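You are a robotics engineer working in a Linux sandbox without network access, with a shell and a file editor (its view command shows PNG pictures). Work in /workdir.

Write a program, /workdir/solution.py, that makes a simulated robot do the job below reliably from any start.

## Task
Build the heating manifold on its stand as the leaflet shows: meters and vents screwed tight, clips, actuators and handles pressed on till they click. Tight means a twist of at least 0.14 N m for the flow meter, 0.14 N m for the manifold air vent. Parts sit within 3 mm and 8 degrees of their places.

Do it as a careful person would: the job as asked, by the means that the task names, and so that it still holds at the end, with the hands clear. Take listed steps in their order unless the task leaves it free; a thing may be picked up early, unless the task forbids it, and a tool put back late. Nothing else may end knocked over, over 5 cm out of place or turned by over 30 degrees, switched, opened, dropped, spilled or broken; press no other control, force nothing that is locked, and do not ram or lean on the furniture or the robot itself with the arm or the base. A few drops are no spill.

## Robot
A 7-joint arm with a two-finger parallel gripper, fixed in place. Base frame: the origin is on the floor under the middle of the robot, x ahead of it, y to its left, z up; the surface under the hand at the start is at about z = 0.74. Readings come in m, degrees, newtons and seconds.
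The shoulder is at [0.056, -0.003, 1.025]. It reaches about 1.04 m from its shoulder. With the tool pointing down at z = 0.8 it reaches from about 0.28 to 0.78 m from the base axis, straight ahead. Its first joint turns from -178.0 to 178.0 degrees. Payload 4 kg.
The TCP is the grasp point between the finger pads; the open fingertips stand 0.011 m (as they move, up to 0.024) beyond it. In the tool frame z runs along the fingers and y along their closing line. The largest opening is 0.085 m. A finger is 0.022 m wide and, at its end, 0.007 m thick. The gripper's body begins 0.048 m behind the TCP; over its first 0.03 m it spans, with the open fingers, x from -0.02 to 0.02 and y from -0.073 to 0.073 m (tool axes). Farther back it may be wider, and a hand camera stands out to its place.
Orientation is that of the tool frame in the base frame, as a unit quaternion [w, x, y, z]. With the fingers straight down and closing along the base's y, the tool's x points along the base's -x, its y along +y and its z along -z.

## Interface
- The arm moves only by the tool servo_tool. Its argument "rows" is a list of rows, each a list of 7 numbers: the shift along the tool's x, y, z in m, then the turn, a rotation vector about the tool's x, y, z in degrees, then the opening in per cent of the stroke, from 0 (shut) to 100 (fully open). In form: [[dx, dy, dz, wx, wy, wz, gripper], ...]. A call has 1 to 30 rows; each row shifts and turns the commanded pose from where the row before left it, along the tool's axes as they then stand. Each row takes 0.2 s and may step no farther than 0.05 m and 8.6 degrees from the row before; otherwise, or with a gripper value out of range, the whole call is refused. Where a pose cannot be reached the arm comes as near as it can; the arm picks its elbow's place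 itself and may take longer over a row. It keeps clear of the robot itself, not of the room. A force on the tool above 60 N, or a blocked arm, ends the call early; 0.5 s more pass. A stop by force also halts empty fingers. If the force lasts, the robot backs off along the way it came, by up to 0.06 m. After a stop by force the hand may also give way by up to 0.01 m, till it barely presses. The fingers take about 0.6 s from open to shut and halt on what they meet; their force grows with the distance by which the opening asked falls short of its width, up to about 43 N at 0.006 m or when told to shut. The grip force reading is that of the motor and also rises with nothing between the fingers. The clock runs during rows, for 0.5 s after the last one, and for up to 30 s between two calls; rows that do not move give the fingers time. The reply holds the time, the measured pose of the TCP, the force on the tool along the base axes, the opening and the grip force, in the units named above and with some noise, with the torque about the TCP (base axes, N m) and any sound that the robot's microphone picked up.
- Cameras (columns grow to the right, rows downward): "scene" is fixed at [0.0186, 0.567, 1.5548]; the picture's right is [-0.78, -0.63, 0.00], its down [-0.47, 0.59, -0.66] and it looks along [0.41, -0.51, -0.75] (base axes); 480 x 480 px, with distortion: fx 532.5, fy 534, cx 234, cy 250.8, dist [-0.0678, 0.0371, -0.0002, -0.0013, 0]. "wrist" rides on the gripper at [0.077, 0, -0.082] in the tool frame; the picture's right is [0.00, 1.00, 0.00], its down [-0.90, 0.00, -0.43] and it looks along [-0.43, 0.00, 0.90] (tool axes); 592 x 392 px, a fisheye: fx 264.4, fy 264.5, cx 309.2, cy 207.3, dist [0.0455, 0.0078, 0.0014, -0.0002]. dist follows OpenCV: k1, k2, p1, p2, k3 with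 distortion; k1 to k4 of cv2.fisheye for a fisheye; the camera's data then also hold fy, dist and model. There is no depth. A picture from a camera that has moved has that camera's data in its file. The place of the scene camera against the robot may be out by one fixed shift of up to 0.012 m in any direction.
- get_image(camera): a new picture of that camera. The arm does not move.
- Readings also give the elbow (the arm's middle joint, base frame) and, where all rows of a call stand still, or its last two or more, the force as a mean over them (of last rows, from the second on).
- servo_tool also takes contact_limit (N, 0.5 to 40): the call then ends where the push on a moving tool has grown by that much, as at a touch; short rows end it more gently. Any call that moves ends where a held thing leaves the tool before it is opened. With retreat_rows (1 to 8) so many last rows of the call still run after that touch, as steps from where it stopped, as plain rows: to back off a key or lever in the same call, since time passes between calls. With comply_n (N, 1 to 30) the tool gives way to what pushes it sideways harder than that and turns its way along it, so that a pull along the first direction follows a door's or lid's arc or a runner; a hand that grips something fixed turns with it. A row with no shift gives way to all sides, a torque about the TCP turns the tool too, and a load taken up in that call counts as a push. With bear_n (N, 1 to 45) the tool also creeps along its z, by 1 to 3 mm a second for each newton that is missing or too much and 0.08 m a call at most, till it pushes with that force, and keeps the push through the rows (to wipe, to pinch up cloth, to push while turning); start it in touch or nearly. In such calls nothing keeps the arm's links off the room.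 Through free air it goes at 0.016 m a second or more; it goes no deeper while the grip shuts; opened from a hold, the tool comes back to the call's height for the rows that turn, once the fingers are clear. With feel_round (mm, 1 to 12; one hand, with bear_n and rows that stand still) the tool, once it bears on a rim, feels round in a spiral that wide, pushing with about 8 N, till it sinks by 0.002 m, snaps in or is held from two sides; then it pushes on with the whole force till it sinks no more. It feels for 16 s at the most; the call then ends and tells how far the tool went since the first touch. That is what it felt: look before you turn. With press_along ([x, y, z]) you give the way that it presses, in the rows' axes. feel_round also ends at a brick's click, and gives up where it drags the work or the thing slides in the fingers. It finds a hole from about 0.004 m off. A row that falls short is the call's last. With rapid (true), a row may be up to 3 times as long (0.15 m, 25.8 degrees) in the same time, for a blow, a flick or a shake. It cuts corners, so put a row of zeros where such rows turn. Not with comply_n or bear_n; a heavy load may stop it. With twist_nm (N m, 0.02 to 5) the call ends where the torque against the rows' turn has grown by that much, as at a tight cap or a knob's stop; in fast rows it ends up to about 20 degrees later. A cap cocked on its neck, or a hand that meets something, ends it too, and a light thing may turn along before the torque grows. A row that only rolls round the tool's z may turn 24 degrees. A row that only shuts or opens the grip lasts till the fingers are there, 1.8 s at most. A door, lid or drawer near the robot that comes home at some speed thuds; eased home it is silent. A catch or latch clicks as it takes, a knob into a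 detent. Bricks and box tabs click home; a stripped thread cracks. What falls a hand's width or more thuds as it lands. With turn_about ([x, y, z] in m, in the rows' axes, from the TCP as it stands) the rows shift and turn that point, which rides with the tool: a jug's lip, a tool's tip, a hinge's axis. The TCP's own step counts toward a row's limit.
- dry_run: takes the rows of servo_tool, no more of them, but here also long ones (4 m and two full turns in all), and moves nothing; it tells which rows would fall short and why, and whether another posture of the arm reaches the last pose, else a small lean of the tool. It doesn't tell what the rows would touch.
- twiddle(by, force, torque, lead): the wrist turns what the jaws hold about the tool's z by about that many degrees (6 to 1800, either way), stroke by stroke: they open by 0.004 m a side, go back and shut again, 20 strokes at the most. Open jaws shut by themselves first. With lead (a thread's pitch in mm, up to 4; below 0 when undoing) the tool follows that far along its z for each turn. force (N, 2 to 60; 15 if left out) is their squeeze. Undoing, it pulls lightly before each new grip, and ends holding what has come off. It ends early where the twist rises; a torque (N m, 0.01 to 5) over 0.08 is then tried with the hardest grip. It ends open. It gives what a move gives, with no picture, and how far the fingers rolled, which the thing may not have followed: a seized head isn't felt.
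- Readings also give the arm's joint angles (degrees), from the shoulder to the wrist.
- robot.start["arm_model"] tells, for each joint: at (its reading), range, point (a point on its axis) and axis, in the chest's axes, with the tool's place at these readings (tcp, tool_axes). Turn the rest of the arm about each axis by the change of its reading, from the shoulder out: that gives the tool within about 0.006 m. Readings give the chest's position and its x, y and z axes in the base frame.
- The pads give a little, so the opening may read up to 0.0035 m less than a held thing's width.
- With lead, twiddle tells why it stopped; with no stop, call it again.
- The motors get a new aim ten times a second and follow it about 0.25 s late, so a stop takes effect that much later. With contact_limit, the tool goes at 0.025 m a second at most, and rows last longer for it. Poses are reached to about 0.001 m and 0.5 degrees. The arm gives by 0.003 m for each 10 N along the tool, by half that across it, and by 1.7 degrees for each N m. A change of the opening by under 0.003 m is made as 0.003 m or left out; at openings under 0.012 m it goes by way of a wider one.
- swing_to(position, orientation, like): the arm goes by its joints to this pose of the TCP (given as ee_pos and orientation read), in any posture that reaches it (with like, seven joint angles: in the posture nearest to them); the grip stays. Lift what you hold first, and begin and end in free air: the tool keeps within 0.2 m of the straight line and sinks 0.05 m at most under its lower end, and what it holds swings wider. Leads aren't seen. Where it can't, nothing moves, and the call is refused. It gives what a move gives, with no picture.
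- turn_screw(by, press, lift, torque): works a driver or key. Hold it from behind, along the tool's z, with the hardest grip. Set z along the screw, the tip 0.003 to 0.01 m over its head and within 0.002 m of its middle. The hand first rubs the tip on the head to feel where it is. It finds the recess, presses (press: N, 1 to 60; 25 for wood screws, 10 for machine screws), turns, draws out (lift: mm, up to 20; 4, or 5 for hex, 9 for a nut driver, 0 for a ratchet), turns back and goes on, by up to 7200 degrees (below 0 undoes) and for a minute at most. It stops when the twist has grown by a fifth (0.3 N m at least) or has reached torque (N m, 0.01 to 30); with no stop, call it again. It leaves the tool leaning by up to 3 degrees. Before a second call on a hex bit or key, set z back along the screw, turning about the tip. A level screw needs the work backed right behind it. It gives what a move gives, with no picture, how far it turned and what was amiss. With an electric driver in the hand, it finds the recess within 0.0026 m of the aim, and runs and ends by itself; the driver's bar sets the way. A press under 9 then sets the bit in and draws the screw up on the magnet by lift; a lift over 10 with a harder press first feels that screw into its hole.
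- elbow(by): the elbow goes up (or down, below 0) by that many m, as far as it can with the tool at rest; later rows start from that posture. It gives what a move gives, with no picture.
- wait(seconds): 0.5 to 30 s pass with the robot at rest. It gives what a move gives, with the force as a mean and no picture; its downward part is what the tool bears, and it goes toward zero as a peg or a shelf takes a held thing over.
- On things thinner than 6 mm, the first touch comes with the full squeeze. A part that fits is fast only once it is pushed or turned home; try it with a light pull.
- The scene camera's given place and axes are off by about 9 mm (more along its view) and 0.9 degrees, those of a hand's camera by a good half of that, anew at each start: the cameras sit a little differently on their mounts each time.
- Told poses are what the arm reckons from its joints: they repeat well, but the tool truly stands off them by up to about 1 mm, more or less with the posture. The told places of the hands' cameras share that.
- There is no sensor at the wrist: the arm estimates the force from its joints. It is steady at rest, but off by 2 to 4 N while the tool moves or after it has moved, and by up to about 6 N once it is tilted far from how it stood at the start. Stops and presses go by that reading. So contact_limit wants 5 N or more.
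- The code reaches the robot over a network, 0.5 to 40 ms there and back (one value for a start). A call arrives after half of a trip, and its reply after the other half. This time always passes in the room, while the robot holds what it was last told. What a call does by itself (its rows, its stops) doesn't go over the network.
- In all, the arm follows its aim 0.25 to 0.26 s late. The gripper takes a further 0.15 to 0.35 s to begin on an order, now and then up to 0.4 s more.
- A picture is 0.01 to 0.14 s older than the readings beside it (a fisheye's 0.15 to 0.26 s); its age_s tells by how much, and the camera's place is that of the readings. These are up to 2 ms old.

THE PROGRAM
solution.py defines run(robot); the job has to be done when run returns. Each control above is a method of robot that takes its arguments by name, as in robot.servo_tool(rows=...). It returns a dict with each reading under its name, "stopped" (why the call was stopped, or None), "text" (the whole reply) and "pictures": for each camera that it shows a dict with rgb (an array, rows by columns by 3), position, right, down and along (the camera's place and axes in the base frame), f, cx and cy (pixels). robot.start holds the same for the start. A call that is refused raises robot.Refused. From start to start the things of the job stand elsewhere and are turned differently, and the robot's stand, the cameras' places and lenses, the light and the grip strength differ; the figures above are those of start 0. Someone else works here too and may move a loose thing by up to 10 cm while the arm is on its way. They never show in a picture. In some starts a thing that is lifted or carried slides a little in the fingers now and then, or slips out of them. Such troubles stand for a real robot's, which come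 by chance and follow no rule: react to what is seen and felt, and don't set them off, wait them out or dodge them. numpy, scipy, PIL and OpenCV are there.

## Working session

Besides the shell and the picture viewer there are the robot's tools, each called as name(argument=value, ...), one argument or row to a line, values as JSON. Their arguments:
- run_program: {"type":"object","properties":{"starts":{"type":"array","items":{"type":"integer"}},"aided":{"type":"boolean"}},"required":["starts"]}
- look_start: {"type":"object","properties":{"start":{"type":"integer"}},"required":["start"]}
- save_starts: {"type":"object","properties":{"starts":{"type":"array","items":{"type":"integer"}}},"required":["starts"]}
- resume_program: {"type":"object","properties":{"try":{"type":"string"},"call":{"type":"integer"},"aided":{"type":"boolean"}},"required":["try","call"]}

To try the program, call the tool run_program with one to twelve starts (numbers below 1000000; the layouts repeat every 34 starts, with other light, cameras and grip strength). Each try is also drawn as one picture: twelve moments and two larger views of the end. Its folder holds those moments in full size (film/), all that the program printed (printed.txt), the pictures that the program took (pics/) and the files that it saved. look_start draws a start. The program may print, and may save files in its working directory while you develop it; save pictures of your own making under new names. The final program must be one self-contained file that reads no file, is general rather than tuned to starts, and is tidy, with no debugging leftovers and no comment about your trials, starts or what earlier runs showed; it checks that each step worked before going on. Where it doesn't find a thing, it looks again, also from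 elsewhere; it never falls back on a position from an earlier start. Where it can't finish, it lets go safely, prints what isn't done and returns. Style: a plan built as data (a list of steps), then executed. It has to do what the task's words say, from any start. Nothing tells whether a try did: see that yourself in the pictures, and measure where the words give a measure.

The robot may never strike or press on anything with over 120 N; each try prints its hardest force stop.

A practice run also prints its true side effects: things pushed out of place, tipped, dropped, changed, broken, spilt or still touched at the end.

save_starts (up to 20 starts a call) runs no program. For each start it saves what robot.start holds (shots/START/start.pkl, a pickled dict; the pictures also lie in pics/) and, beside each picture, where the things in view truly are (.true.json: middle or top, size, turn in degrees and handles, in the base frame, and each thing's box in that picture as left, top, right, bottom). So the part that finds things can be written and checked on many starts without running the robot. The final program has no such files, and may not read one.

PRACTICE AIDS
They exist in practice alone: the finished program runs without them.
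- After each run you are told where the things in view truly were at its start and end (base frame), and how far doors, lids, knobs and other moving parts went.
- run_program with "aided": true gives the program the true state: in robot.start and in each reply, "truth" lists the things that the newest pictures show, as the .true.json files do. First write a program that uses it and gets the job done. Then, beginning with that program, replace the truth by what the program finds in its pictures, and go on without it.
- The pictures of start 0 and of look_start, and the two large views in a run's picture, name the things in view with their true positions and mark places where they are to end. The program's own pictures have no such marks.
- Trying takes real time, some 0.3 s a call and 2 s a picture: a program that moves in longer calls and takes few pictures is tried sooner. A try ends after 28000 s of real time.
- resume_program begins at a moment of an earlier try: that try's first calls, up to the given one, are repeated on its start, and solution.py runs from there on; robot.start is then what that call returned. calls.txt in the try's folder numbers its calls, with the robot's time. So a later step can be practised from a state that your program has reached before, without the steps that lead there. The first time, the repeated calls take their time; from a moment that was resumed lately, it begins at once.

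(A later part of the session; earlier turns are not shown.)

run_program(
  starts=[0,1,2,4,5,6,7,8,9],
  aided=true,
)

```text
start 0: the program ran to its end; ended at 2957 s after 1632 calls; force stops 0; side effects: none; picture: runs/032_start0/film.png
truly, at the start (base frame, m): flow bar middle [0.426, -0.024, 0.782], turned 178.0 degrees; return bar middle [0.405, -0.152, 0.781], turned -25.0 degrees; red lock ring middle [0.3, 0.334, 0.747], turned 1.0 degrees; red lock ring middle [0.74, 0.237, 0.747], turned 74.0 degrees; red lock ring middle [0.57, 0.089, 0.747], turned -113.0 degrees; saddle clip middle [0.646, 0.037, 0.748], turned -9.0 degrees; saddle clip middle [0.42, 0.423, 0.748], turned 11.0 degrees; saddle clip middle [0.384, -0.561, 0.748], turned -99.0 degrees; saddle clip middle [0.618, -0.229, 0.748], turned -56.0 degrees; flow meter middle [0.633, 0.295, 0.751], turned -34.0 degrees; valve actuator middle [0.582, -0.463, 0.76], turned -92.0 degrees; flow meter middle [0.435, 0.19, 0.751], turned 133.0 degrees; valve actuator middle [0.649, -0.052, 0.76], turned 122.0 degrees; flow meter middle [0.551, 0.362, 0.751], turned 102.0 degrees; valve actuator middle [0.317, -0.404, 0.76], turned 136.0 degrees; manifold air vent middle [0.518, 0.16, 0.754], turned 153.0 degrees
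truly, at the end (base frame, m): flow bar middle [0.57, -0.043, 0.857], turned -90.0 degrees; return bar middle [0.48, -0.043, 0.802], turned -90.0 degrees; red lock ring middle [0.57, -0.1, 0.909], turned -64.0 degrees; red lock ring middle [0.57, -0.05, 0.909], turned 151.0 degrees; red lock ring middle [0.569, 0.0, 0.909], turned -108.0 degrees; saddle clip middle [0.48, 0.038, 0.814], turned 90.0 degrees; saddle clip middle [0.57, 0.038, 0.869], turned -90.0 degrees; saddle clip middle [0.57, -0.138, 0.869], turned 90.0 degrees; saddle clip middle [0.48, -0.138, 0.814], turned 90.0 degrees; flow meter middle [0.57, -0.1, 0.91], turned 171.0 degrees; valve actuator middle [0.48, -0.1, 0.851], turned -98.0 degrees; flow meter middle [0.57, 0.0, 0.91], turned 5.0 degrees; valve actuator middle [0.48, 0.0, 0.851], turned -82.0 degrees; flow meter middle [0.57, -0.05, 0.91], turned -173.0 degrees; valve actuator middle [0.48, -0.05, 0.851], turned -90.0 degrees; manifold air vent middle [0.48, -0.178, 0.852], turned -19.0 degrees
Setback: no return bar can be picked up
Setback: no return bar can be picked up
Setback: no return bar can be picked up
Setback: no return bar can be picked up
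Setback: no return bar can be picked up
Setback: no return bar can be picked up
Setback: the flow meter is not where it was
Setback: the fingers did not close well on the lock ring
Setback: the air vent is not where it was
The manifold is built.

start 1: the program ran to its end; ended at 2705 s after 1504 calls; force stops 0; side effects: none; picture: runs/032_start1/film.png
truly, at the start (base frame, m): flow bar middle [0.335, 0.092, 0.782], turned -90.0 degrees; return bar middle [0.452, -0.157, 0.785], turned 2.0 degrees; red lock ring middle [0.535, 0.307, 0.747], turned 90.0 degrees; red lock ring middle [0.516, 0.048, 0.747], turned 83.0 degrees; red lock ring middle [0.503, 0.179, 0.747], turned 157.0 degrees; saddle clip middle [0.644, -0.05, 0.748], turned 53.0 degrees; saddle clip middle [0.415, 0.11, 0.748], turned -158.0 degrees; saddle clip middle [0.571, -0.338, 0.748], turned -102.0 degrees; saddle clip middle [0.357, -0.48, 0.748], turned 145.0 degrees; flow meter middle [0.384, 0.329, 0.751], turned 106.0 degrees; valve actuator middle [0.495, -0.364, 0.76], turned -40.0 degrees; flow meter middle [0.678, 0.064, 0.751], turned 6.0 degrees; valve actuator middle [0.672, -0.238, 0.76], turned 160.0 degrees; flow meter middle [0.677, -0.152, 0.751], turned -56.0 degrees; valve actuator middle [0.42, -0.265, 0.76], turned 25.0 degrees; manifold air vent middle [0.418, 0.017, 0.754], turned -54.0 degrees
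truly, at the end (base frame, m): flow bar middle [0.57, -0.093, 0.857], turned -90.0 degrees; return bar middle [0.48, -0.093, 0.802], turned -90.0 degrees; red lock ring middle [0.57, -0.149, 0.909], turned 38.0 degrees; red lock ring middle [0.57, -0.1, 0.909], turned 65.0 degrees; red lock ring middle [0.57, -0.049, 0.909], turned 135.0 degrees; saddle clip middle [0.57, -0.012, 0.869], turned -90.0 degrees; saddle clip middle [0.48, -0.012, 0.814], turned -90.0 degrees; saddle clip middle [0.48, -0.188, 0.814], turned -90.0 degrees; saddle clip middle [0.57, -0.188, 0.869], turned -90.0 degrees; flow meter middle [0.57, -0.149, 0.91], turned 167.0 degrees; valve actuator middle [0.48, -0.149, 0.851], turned -127.0 degrees; flow meter middle [0.57, -0.099, 0.91], turned 166.0 degrees; valve actuator middle [0.48, -0.099, 0.851], turned -105.0 degrees; flow meter middle [0.57, -0.049, 0.91], turned 166.0 degrees; valve actuator middle [0.48, -0.049, 0.851], turned -97.0 degrees; manifold air vent middle [0.569, -0.227, 0.907], turned 178.0 degrees
The manifold is built.

start 2: the program ran to its end; ended at 3005 s after 1656 calls; force stops 0; side effects: none; picture: runs/032_start2/film.png
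truly, at the start (base frame, m): flow bar middle [0.335, 0.192, 0.782], turned -90.0 degrees; return bar middle [0.424, -0.008, 0.784], turned -5.0 degrees; red lock ring middle [0.673, 0.179, 0.747], turned -50.0 degrees; red lock ring middle [0.633, 0.038, 0.747], turned 86.0 degrees; red lock ring middle [0.513, 0.159, 0.747], turned -31.0 degrees; saddle clip middle [0.509, 0.261, 0.748], turned -48.0 degrees; saddle clip middle [0.531, 0.41, 0.748], turned 130.0 degrees; saddle clip middle [0.373, -0.477, 0.748], turned -159.0 degrees; saddle clip middle [0.568, -0.219, 0.748], turned -78.0 degrees; flow meter middle [0.42, 0.377, 0.751], turned 57.0 degrees; valve actuator middle [0.273, -0.3, 0.76], turned -167.0 degrees; flow meter middle [0.421, 0.165, 0.751], turned -111.0 degrees; valve actuator middle [0.681, -0.206, 0.76], turned -5.0 degrees; flow meter middle [0.417, 0.26, 0.751], turned 167.0 degrees; valve actuator middle [0.421, -0.158, 0.76], turned 114.0 degrees; manifold air vent middle [0.659, 0.271, 0.754], turned 49.0 degrees
truly, at the end (base frame, m): flow bar middle [0.569, 0.006, 0.857], turned -90.0 degrees; return bar middle [0.48, 0.007, 0.802], turned -90.0 degrees; red lock ring middle [0.57, 0.05, 0.909], turned -119.0 degrees; red lock ring middle [0.57, -0.051, 0.909], turned 73.0 degrees; red lock ring middle [0.57, 0.0, 0.909], turned -170.0 degrees; saddle clip middle [0.48, 0.088, 0.814], turned 90.0 degrees; saddle clip middle [0.57, 0.088, 0.869], turned 90.0 degrees; saddle clip middle [0.57, -0.088, 0.869], turned -90.0 degrees; saddle clip middle [0.48, -0.088, 0.814], turned 90.0 degrees; flow meter middle [0.57, -0.05, 0.91], turned -174.0 degrees; valve actuator middle [0.48, -0.049, 0.851], turned -21.0 degrees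; flow meter middle [0.569, 0.05, 0.91], turned 150.0 degrees; valve actuator middle [0.48, 0.001, 0.851], turned -67.0 degrees; flow meter middle [0.57, 0.0, 0.91], turned 165.0 degrees; valve actuator middle [0.48, 0.051, 0.851], turned -49.0 degrees; manifold air vent middle [0.48, -0.127, 0.852], turned -116.0 degrees
Setback: the fingers did not close well on the lock ring
Setback: the blue handle has slipped out
Setback: the air vent is not where it was
Setback: the air vent has slipped out
Setback: the actuator has slipped out
The manifold is built.

start 4: the program ran to its end; ended at 3545 s after 1958 calls; force stops 0; side effects: none; picture: runs/032_start4/film.png
truly, at the start (base frame, m): flow bar middle [0.008, 0.471, 0.776], turned -41.0 degrees; return bar middle [0.37, 0.174, 0.782], turned -45.0 degrees; red lock ring middle [0.52, 0.477, 0.747], turned -151.0 degrees; red lock ring middle [0.301, 0.355, 0.747], turned 122.0 degrees; red lock ring middle [0.089, 0.586, 0.747], turned -75.0 degrees; saddle clip middle [-0.064, 0.706, 0.748], turned 0.0 degrees; saddle clip middle [0.05, 0.755, 0.748], turned -165.0 degrees; saddle clip middle [0.44, 0.021, 0.748], turned 48.0 degrees; saddle clip middle [0.536, 0.113, 0.748], turned 100.0 degrees; flow meter middle [0.285, 0.75, 0.751], turned 101.0 degrees; valve actuator middle [0.42, 0.221, 0.76], turned 138.0 degrees; flow meter middle [0.13, 0.54, 0.751], turned 137.0 degrees; valve actuator middle [0.684, 0.055, 0.76], turned 16.0 degrees; flow meter middle [0.365, 0.61, 0.751], turned 107.0 degrees; valve actuator middle [0.627, 0.215, 0.76], turned 154.0 degrees; manifold air vent middle [0.222, 0.586, 0.754], turned 88.0 degrees
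truly, at the end (base frame, m): flow bar middle [0.398, 0.479, 0.857], turned -45.0 degrees; return bar middle [0.335, 0.415, 0.802], turned -45.0 degrees; red lock ring middle [0.52, 0.477, 0.747], turned -151.0 degrees; red lock ring middle [0.627, 0.132, 0.747], turned 74.0 degrees; red lock ring middle [0.089, 0.586, 0.747], turned -75.0 degrees; saddle clip middle [0.341, 0.536, 0.869], turned -45.0 degrees; saddle clip middle [0.277, 0.472, 0.814], turned -45.0 degrees; saddle clip middle [0.465, 0.411, 0.869], turned -45.0 degrees; saddle clip middle [0.402, 0.348, 0.814], turned -45.0 degrees; flow meter middle [0.437, 0.439, 0.915], turned -132.0 degrees; valve actuator middle [0.42, 0.221, 0.76], turned 138.0 degrees; flow meter middle [0.367, 0.509, 0.91], turned -134.0 degrees; valve actuator middle [0.684, 0.055, 0.76], turned 16.0 degrees; flow meter middle [0.402, 0.474, 0.91], turned -144.0 degrees; valve actuator middle [0.627, 0.215, 0.76], turned 154.0 degrees; manifold air vent middle [0.222, 0.586, 0.754], turned 88.0 degrees
Setback: the flow meter is not where it was
Setback: no flow meter is found
Setback: no flow meter is found
Setback: no flow meter is found
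Setback: no flow meter is found
Setback: no flow meter is found
Setback: no flow meter is found
Setback: no flow meter is found
Setback: no flow meter is found
Setback: no flow meter is found
Setback: no flow meter is found
Setback: no flow meter is found
Not done: flow meter, lock ring, lock ring, lock ring, air vent, air vent, actuator, actuator, actuator

start 5: the program ran to its end; ended at 2821 s after 1568 calls; force stops 0; side effects: none; picture: runs/032_start5/film.png
truly, at the start (base frame, m): flow bar middle [0.285, 0.392, 0.782], turned -90.0 degrees; return bar middle [0.488, 0.034, 0.776], turned 171.0 degrees; red lock ring middle [0.489, 0.596, 0.747], turned -118.0 degrees; red lock ring middle [0.548, 0.737, 0.747], turned -45.0 degrees; red lock ring middle [0.358, 0.298, 0.747], turned -16.0 degrees; saddle clip middle [0.339, 0.43, 0.748], turned -179.0 degrees; saddle clip middle [0.215, 0.325, 0.748], turned 13.0 degrees; saddle clip middle [0.418, -0.16, 0.748], turned 77.0 degrees; saddle clip middle [0.422, -0.279, 0.748], turned -8.0 degrees; flow meter middle [0.635, 0.441, 0.751], turned 19.0 degrees; valve actuator middle [0.499, -0.269, 0.76], turned 163.0 degrees; flow meter middle [0.508, 0.444, 0.751], turned -166.0 degrees; valve actuator middle [0.735, -0.082, 0.76], turned 180.0 degrees; flow meter middle [0.393, 0.408, 0.751], turned -1.0 degrees; valve actuator middle [0.36, -0.063, 0.76], turned 107.0 degrees; manifold air vent middle [0.691, 0.545, 0.754], turned 63.0 degrees
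truly, at the end (base frame, m): flow bar middle [0.519, 0.207, 0.857], turned -90.0 degrees; return bar middle [0.43, 0.207, 0.802], turned -90.0 degrees; red lock ring middle [0.52, 0.201, 0.909], turned -179.0 degrees; red lock ring middle [0.519, 0.151, 0.909], turned 81.0 degrees; red lock ring middle [0.519, 0.251, 0.909], turned -31.0 degrees; saddle clip middle [0.52, 0.288, 0.869], turned -90.0 degrees; saddle clip middle [0.43, 0.288, 0.814], turned 90.0 degrees; saddle clip middle [0.43, 0.112, 0.814], turned 90.0 degrees; saddle clip middle [0.52, 0.112, 0.869], turned 90.0 degrees; flow meter middle [0.519, 0.151, 0.91], turned -163.0 degrees; valve actuator middle [0.43, 0.15, 0.851], turned 124.0 degrees; flow meter middle [0.519, 0.251, 0.91], turned 32.0 degrees; valve actuator middle [0.43, 0.2, 0.851], turned -30.0 degrees; flow meter middle [0.519, 0.201, 0.91], turned -144.0 degrees; valve actuator middle [0.43, 0.25, 0.851], turned 105.0 degrees; manifold air vent middle [0.52, 0.073, 0.907], turned -69.0 degrees
Setback: the held thing left the tool; the commanded pose is now the measured one
Setback: the air vent is not where it was
Setback: the air vent is not where it was
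The manifold is built.

start 6: the program ran to its end; ended at 3286 s after 1973 calls; force stops 0; side effects: none; picture: runs/032_start6/film.png
truly, at the start (base frame, m): flow bar middle [0.335, 0.092, 0.782], turned -90.0 degrees; return bar middle [0.4, -0.236, 0.776], turned -120.0 degrees; red lock ring middle [0.49, 0.04, 0.747], turned 111.0 degrees; red lock ring middle [0.386, 0.364, 0.747], turned -86.0 degrees; red lock ring middle [0.413, 0.064, 0.747], turned -147.0 degrees; saddle clip middle [0.529, 0.284, 0.748], turned 90.0 degrees; saddle clip middle [0.361, 0.307, 0.748], turned 88.0 degrees; saddle clip middle [0.731, -0.368, 0.748], turned 141.0 degrees; saddle clip middle [0.411, -0.017, 0.748], turned 84.0 degrees; flow meter middle [0.717, 0.267, 0.751], turned -45.0 degrees; valve actuator middle [0.564, -0.276, 0.76], turned -134.0 degrees; flow meter middle [0.661, 0.035, 0.751], turned -59.0 degrees; valve actuator middle [0.412, -0.516, 0.76], turned 91.0 degrees; flow meter middle [0.652, 0.275, 0.751], turned -174.0 degrees; valve actuator middle [0.664, -0.246, 0.76], turned -91.0 degrees; manifold air vent middle [0.427, 0.323, 0.754], turned -161.0 degrees
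truly, at the end (base frame, m): flow bar middle [0.57, -0.093, 0.857], turned -90.0 degrees; return bar middle [0.481, -0.093, 0.802], turned -90.0 degrees; red lock ring middle [0.445, -0.34, 0.747], turned 67.0 degrees; red lock ring middle [0.386, 0.364, 0.747], turned -86.0 degrees; red lock ring middle [0.413, 0.064, 0.747], turned -147.0 degrees; saddle clip middle [0.48, -0.188, 0.814], turned 90.0 degrees; saddle clip middle [0.557, 0.328, 0.758], turned -90.0 degrees; saddle clip middle [0.57, -0.012, 0.869], turned 90.0 degrees; saddle clip middle [0.48, -0.012, 0.814], turned 89.0 degrees; flow meter middle [0.717, 0.267, 0.751], turned -45.0 degrees; valve actuator middle [0.564, -0.276, 0.76], turned -134.0 degrees; flow meter middle [0.661, 0.035, 0.751], turned -59.0 degrees; valve actuator middle [0.412, -0.516, 0.76], turned 91.0 degrees; flow meter middle [0.685, 0.18, 0.751], turned -180.0 degrees; valve actuator middle [0.664, -0.246, 0.76], turned -91.0 degrees; manifold air vent middle [0.364, 0.262, 0.754], turned -150.0 degrees
Setback: the held thing left the tool; the commanded pose is now the measured one
Setback: the held thing left the tool; the commanded pose is now the measured one
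Setback: the held thing left the tool; the commanded pose is now the measured one
Setback: no saddle clip can be picked up
Setback: no saddle clip can be picked up
Setback: no saddle clip can be picked up
Setback: no saddle clip can be picked up
Setback: no saddle clip can be picked up
Setback: no saddle clip can be picked up
Setback: no saddle clip can be picked up
Setback: no saddle clip can be picked up
Setback: no saddle clip can be picked up
Setback: no saddle clip can be picked up
Setback: no saddle clip can be picked up
Setback: no saddle clip can be picked up
Not done: saddle clip, blue handle, red handle, flow meter, flow meter, flow meter, lock ring, lock ring, lock ring, air vent, air vent, actuator, actuator, actuator

start 7: the program ran to its end; ended at 2274 s after 1303 calls; force stops 0; side effects: none; picture: runs/032_start7/film.png
truly, at the start (base frame, m): flow bar middle [0.449, 0.08, 0.785], turned -168.0 degrees; return bar middle [0.335, -0.138, 0.782], turned -90.0 degrees; red lock ring middle [0.57, 0.426, 0.747], turned 56.0 degrees; red lock ring middle [0.539, 0.188, 0.747], turned -81.0 degrees; red lock ring middle [0.277, 0.248, 0.747], turned -15.0 degrees; saddle clip middle [0.496, 0.559, 0.748], turned -1.0 degrees; saddle clip middle [0.462, 0.27, 0.748], turned 92.0 degrees; saddle clip middle [0.622, -0.172, 0.748], turned 77.0 degrees; saddle clip middle [0.425, -0.216, 0.748], turned 60.0 degrees; flow meter middle [0.453, 0.186, 0.754], turned 19.0 degrees; valve actuator middle [0.678, 0.111, 0.76], turned 94.0 degrees; flow meter middle [0.643, 0.362, 0.751], turned 123.0 degrees; valve actuator middle [0.657, -0.333, 0.76], turned -71.0 degrees; flow meter middle [0.63, -0.057, 0.753], turned -140.0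 degrees; valve actuator middle [0.549, -0.122, 0.76], turned 172.0 degrees; manifold air vent middle [0.421, 0.449, 0.754], turned 42.0 degrees
truly, at the end (base frame, m): flow bar middle [0.571, 0.057, 0.857], turned -90.0 degrees; return bar middle [0.48, 0.057, 0.802], turned -90.0 degrees; red lock ring middle [0.57, 0.426, 0.747], turned 56.0 degrees; red lock ring middle [0.365, 0.529, 0.747], turned -26.0 degrees; red lock ring middle [0.277, 0.248, 0.747], turned -15.0 degrees; saddle clip middle [0.57, 0.138, 0.869], turned 90.0 degrees; saddle clip middle [0.48, 0.138, 0.814], turned 90.0 degrees; saddle clip middle [0.48, -0.038, 0.814], turned -90.0 degrees; flow meter middle [0.486, -0.309, 0.751], turned -60.0 degrees; valve actuator middle [0.484, 0.291, 0.765], turned 112.0 degrees; flow meter middle [0.643, 0.362, 0.751], turned 123.0 degrees; valve actuator middle [0.657, -0.333, 0.76], turned -71.0 degrees; flow meter middle [0.63, -0.057, 0.753], turned -140.0 degrees; valve actuator middle [0.549, -0.122, 0.76], turned 172.0 degrees; manifold air vent middle [0.421, 0.449, 0.754], turned 42.0 degrees; red butterfly handle middle [0.591, -0.251, 0.748], turned -102.0 degrees
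Setback: no return bar can be picked up
Setback: no return bar can be picked up
Setback: no return bar can be picked up
Setback: no return bar can be picked up
Setback: no return bar can be picked up
Setback: no return bar can be picked up
Setback: the return bar has slipped out
Setback: the held thing left the tool; the commanded pose is now the measured one
Setback: no saddle clip is found
Setback: no saddle clip is found
Setback: the saddle clip is not where it was
Setback: the saddle clip is not where it was
Setback: the saddle clip is not where it was
Setback: no saddle clip can be picked up
Setback: no saddle clip can be picked up
Setback: the saddle clip is not where it was
Setback: the saddle clip is not where it was
Setback: the saddle clip is not where it was
Setback: the saddle clip is not where it was
Setback: the saddle clip is not where it was
Not done: saddle clip, blue handle, red handle, flow meter, flow meter, flow meter, lock ring, lock ring, lock ring, air vent, air vent, actuator, actuator, actuator

start 8: the program ran to its end; ended at 1662 s after 1005 calls; force stops 0; side effects: none; picture: runs/032_start8/film.png
truly, at the start (base frame, m): flow bar middle [0.435, 0.292, 0.782], turned -90.0 degrees; return bar middle [0.435, -0.088, 0.782], turned -90.0 degrees; red lock ring middle [0.432, 0.101, 0.747], turned 4.0 degrees; red lock ring middle [0.498, 0.194, 0.747], turned 41.0 degrees; red lock ring middle [0.676, 0.237, 0.747], turned -63.0 degrees; saddle clip middle [0.777, 0.386, 0.748], turned 6.0 degrees; saddle clip middle [0.526, 0.393, 0.748], turned 99.0 degrees; saddle clip middle [0.543, -0.056, 0.748], turned 5.0 degrees; saddle clip middle [0.509, 0.116, 0.748], turned -15.0 degrees; flow meter middle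 [0.566, 0.287, 0.751], turned -121.0 degrees; valve actuator middle [0.876, -0.225, 0.76], turned -35.0 degrees; flow meter middle [0.718, 0.174, 0.755], turned -52.0 degrees; valve actuator middle [0.646, -0.322, 0.76], turned 163.0 degrees; flow meter middle [0.74, 0.482, 0.751], turned -97.0 degrees; valve actuator middle [0.72, -0.201, 0.76], turned 17.0 degrees; manifold air vent middle [0.661, 0.571, 0.754], turned -4.0 degrees
truly, at the end (base frame, m): flow bar middle [0.671, 0.106, 0.857], turned -90.0 degrees; return bar middle [0.58, 0.107, 0.802], turned -90.0 degrees; red lock ring middle [0.432, 0.101, 0.747], turned 4.0 degrees; red lock ring middle [0.498, 0.194, 0.747], turned 41.0 degrees; red lock ring middle [0.676, 0.237, 0.747], turned -63.0 degrees; saddle clip middle [0.67, 0.188, 0.869], turned 90.0 degrees; saddle clip middle [0.67, 0.012, 0.869], turned -90.0 degrees; saddle clip middle [0.58, 0.012, 0.814], turned -90.0 degrees; saddle clip middle [0.58, 0.188, 0.814], turned -90.0 degrees; flow meter middle [0.67, 0.15, 0.91], turned 38.0 degrees; valve actuator middle [0.876, -0.225, 0.76], turned -35.0 degrees; flow meter middle [0.718, 0.174, 0.755], turned -52.0 degrees; valve actuator middle [0.646, -0.322, 0.76], turned 163.0 degrees; flow meter middle [0.671, 0.1, 0.91], turned 180.0 degrees; valve actuator middle [0.72, -0.201, 0.76], turned 17.0 degrees; manifold air vent middle [0.661, 0.571, 0.754], turned -4.0 degrees
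Setback: the flow meter is not where it was
Setback: no flow meter can be picked up
Setback: no flow meter can be picked up
Setback: no flow meter can be picked up
Setback: no flow meter can be picked up
Setback: no flow meter can be picked up
Setback: no flow meter can be picked up
Setback: no flow meter can be picked up
Setback: no flow meter can be picked up
Setback: no flow meter can be picked up
Setback: no flow meter can be picked up
Setback: no flow meter can be picked up
Setback: no flow meter can be picked up
Not done: flow meter, lock ring, lock ring, lock ring, air vent, air vent, actuator, actuator, actuator

start 9: the program ran to its end; ended at 2686 s after 1447 calls; force stops 0; side effects: none; picture: runs/032_start9/film.png
truly, at the start (base frame, m): flow bar middle [0.335, 0.242, 0.782], turned -90.0 degrees; return bar middle [0.425, 0.003, 0.782], turned -162.0 degrees; red lock ring middle [0.281, 0.208, 0.747], turned -82.0 degrees; red lock ring middle [0.665, 0.265, 0.747], turned 167.0 degrees; red lock ring middle [0.267, 0.282, 0.747], turned 133.0 degrees; saddle clip middle [0.407, 0.481, 0.748], turned 8.0 degrees; saddle clip middle [0.411, 0.166, 0.748], turned -95.0 degrees; saddle clip middle [0.629, 0.066, 0.748], turned -179.0 degrees; saddle clip middle [0.604, -0.293, 0.748], turned 137.0 degrees; flow meter middle [0.522, 0.279, 0.751], turned -146.0 degrees; valve actuator middle [0.599, -0.194, 0.76], turned -24.0 degrees; flow meter middle [0.669, 0.152, 0.751], turned 54.0 degrees; valve actuator middle [0.343, -0.304, 0.76], turned -126.0 degrees; flow meter middle [0.68, 0.053, 0.751], turned 12.0 degrees; valve actuator middle [0.448, -0.149, 0.76], turned 84.0 degrees; manifold air vent middle [0.428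, 0.245, 0.754], turned -138.0 degrees
truly, at the end (base frame, m): flow bar middle [0.57, 0.057, 0.857], turned -90.0 degrees; return bar middle [0.48, 0.057, 0.802], turned -90.0 degrees; red lock ring middle [0.57, 0.05, 0.909], turned -159.0 degrees; red lock ring middle [0.57, 0.1, 0.909], turned 152.0 degrees; red lock ring middle [0.57, 0.001, 0.909], turned 95.0 degrees; saddle clip middle [0.57, 0.138, 0.869], turned -90.0 degrees; saddle clip middle [0.48, 0.138, 0.814], turned -90.0 degrees; saddle clip middle [0.48, -0.038, 0.814], turned -91.0 degrees; saddle clip middle [0.57, -0.038, 0.869], turned -90.0 degrees; flow meter middle [0.57, 0.0, 0.91], turned -174.0 degrees; valve actuator middle [0.48, 0.05, 0.851], turned -82.0 degrees; flow meter middle [0.57, 0.1, 0.91], turned 18.0 degrees; valve actuator middle [0.48, 0.0, 0.851], turned -75.0 degrees; flow meter middle [0.57, 0.05, 0.91], turned -159.0 degrees; valve actuator middle [0.48, 0.1, 0.851], turned -83.0 degrees; manifold air vent middle [0.48, -0.078, 0.852], turned -86.0 degrees
The manifold is built.
```

```bash
cd /workdir && touch tmp/mon.stop; ls; ls runs | tail -20; wc -l src/*
```

```text
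dev
pics
py
runs
shots
solution.py
src
src_v1
src_v2
start0
tmp
031_start1
031_start10
031_start11
031_start2
031_start21
031_start4
031_start5
031_start6
031_start7
031_start8
031_start9
032_start0
032_start1
032_start2
032_start4
032_start5
032_start6
032_start7
032_start8
032_start9
   212 src/a_geom.py
   149 src/b_parts.py
   196 src/c_vision.py
   339 src/d_arm.py
   187 src/e_plan.py
   295 src/f_find.py
   242 src/g_scene.py
   267 src/h_hand.py
   207 src/i_job.py
  2094 total
[29 Dec 16:55] Run 031 (12 starts, 2 h): programs run IN MY SANDBOX -> 7 died of OOM (4 GB). Must cut memory (<250MB each). Results: 21 ok; 2 (return bar reversed), 6 (far clip), 7 (red handle lost), 9 (clips unpickable) failed.
[29 Dec] fixed: memory 300MB, bar flip (BAR_ENDS), duplicates, no hub grip (wedges on finger), push replaces drag. Batch 032 = 0,1,2,4,5,6,7,8,9; dev/mon.sh = memory monitor; dev/slips.py, dev/tr.py (truth per pic), dev/sv.py+t3 (offline survey test), dev/ex.py
```

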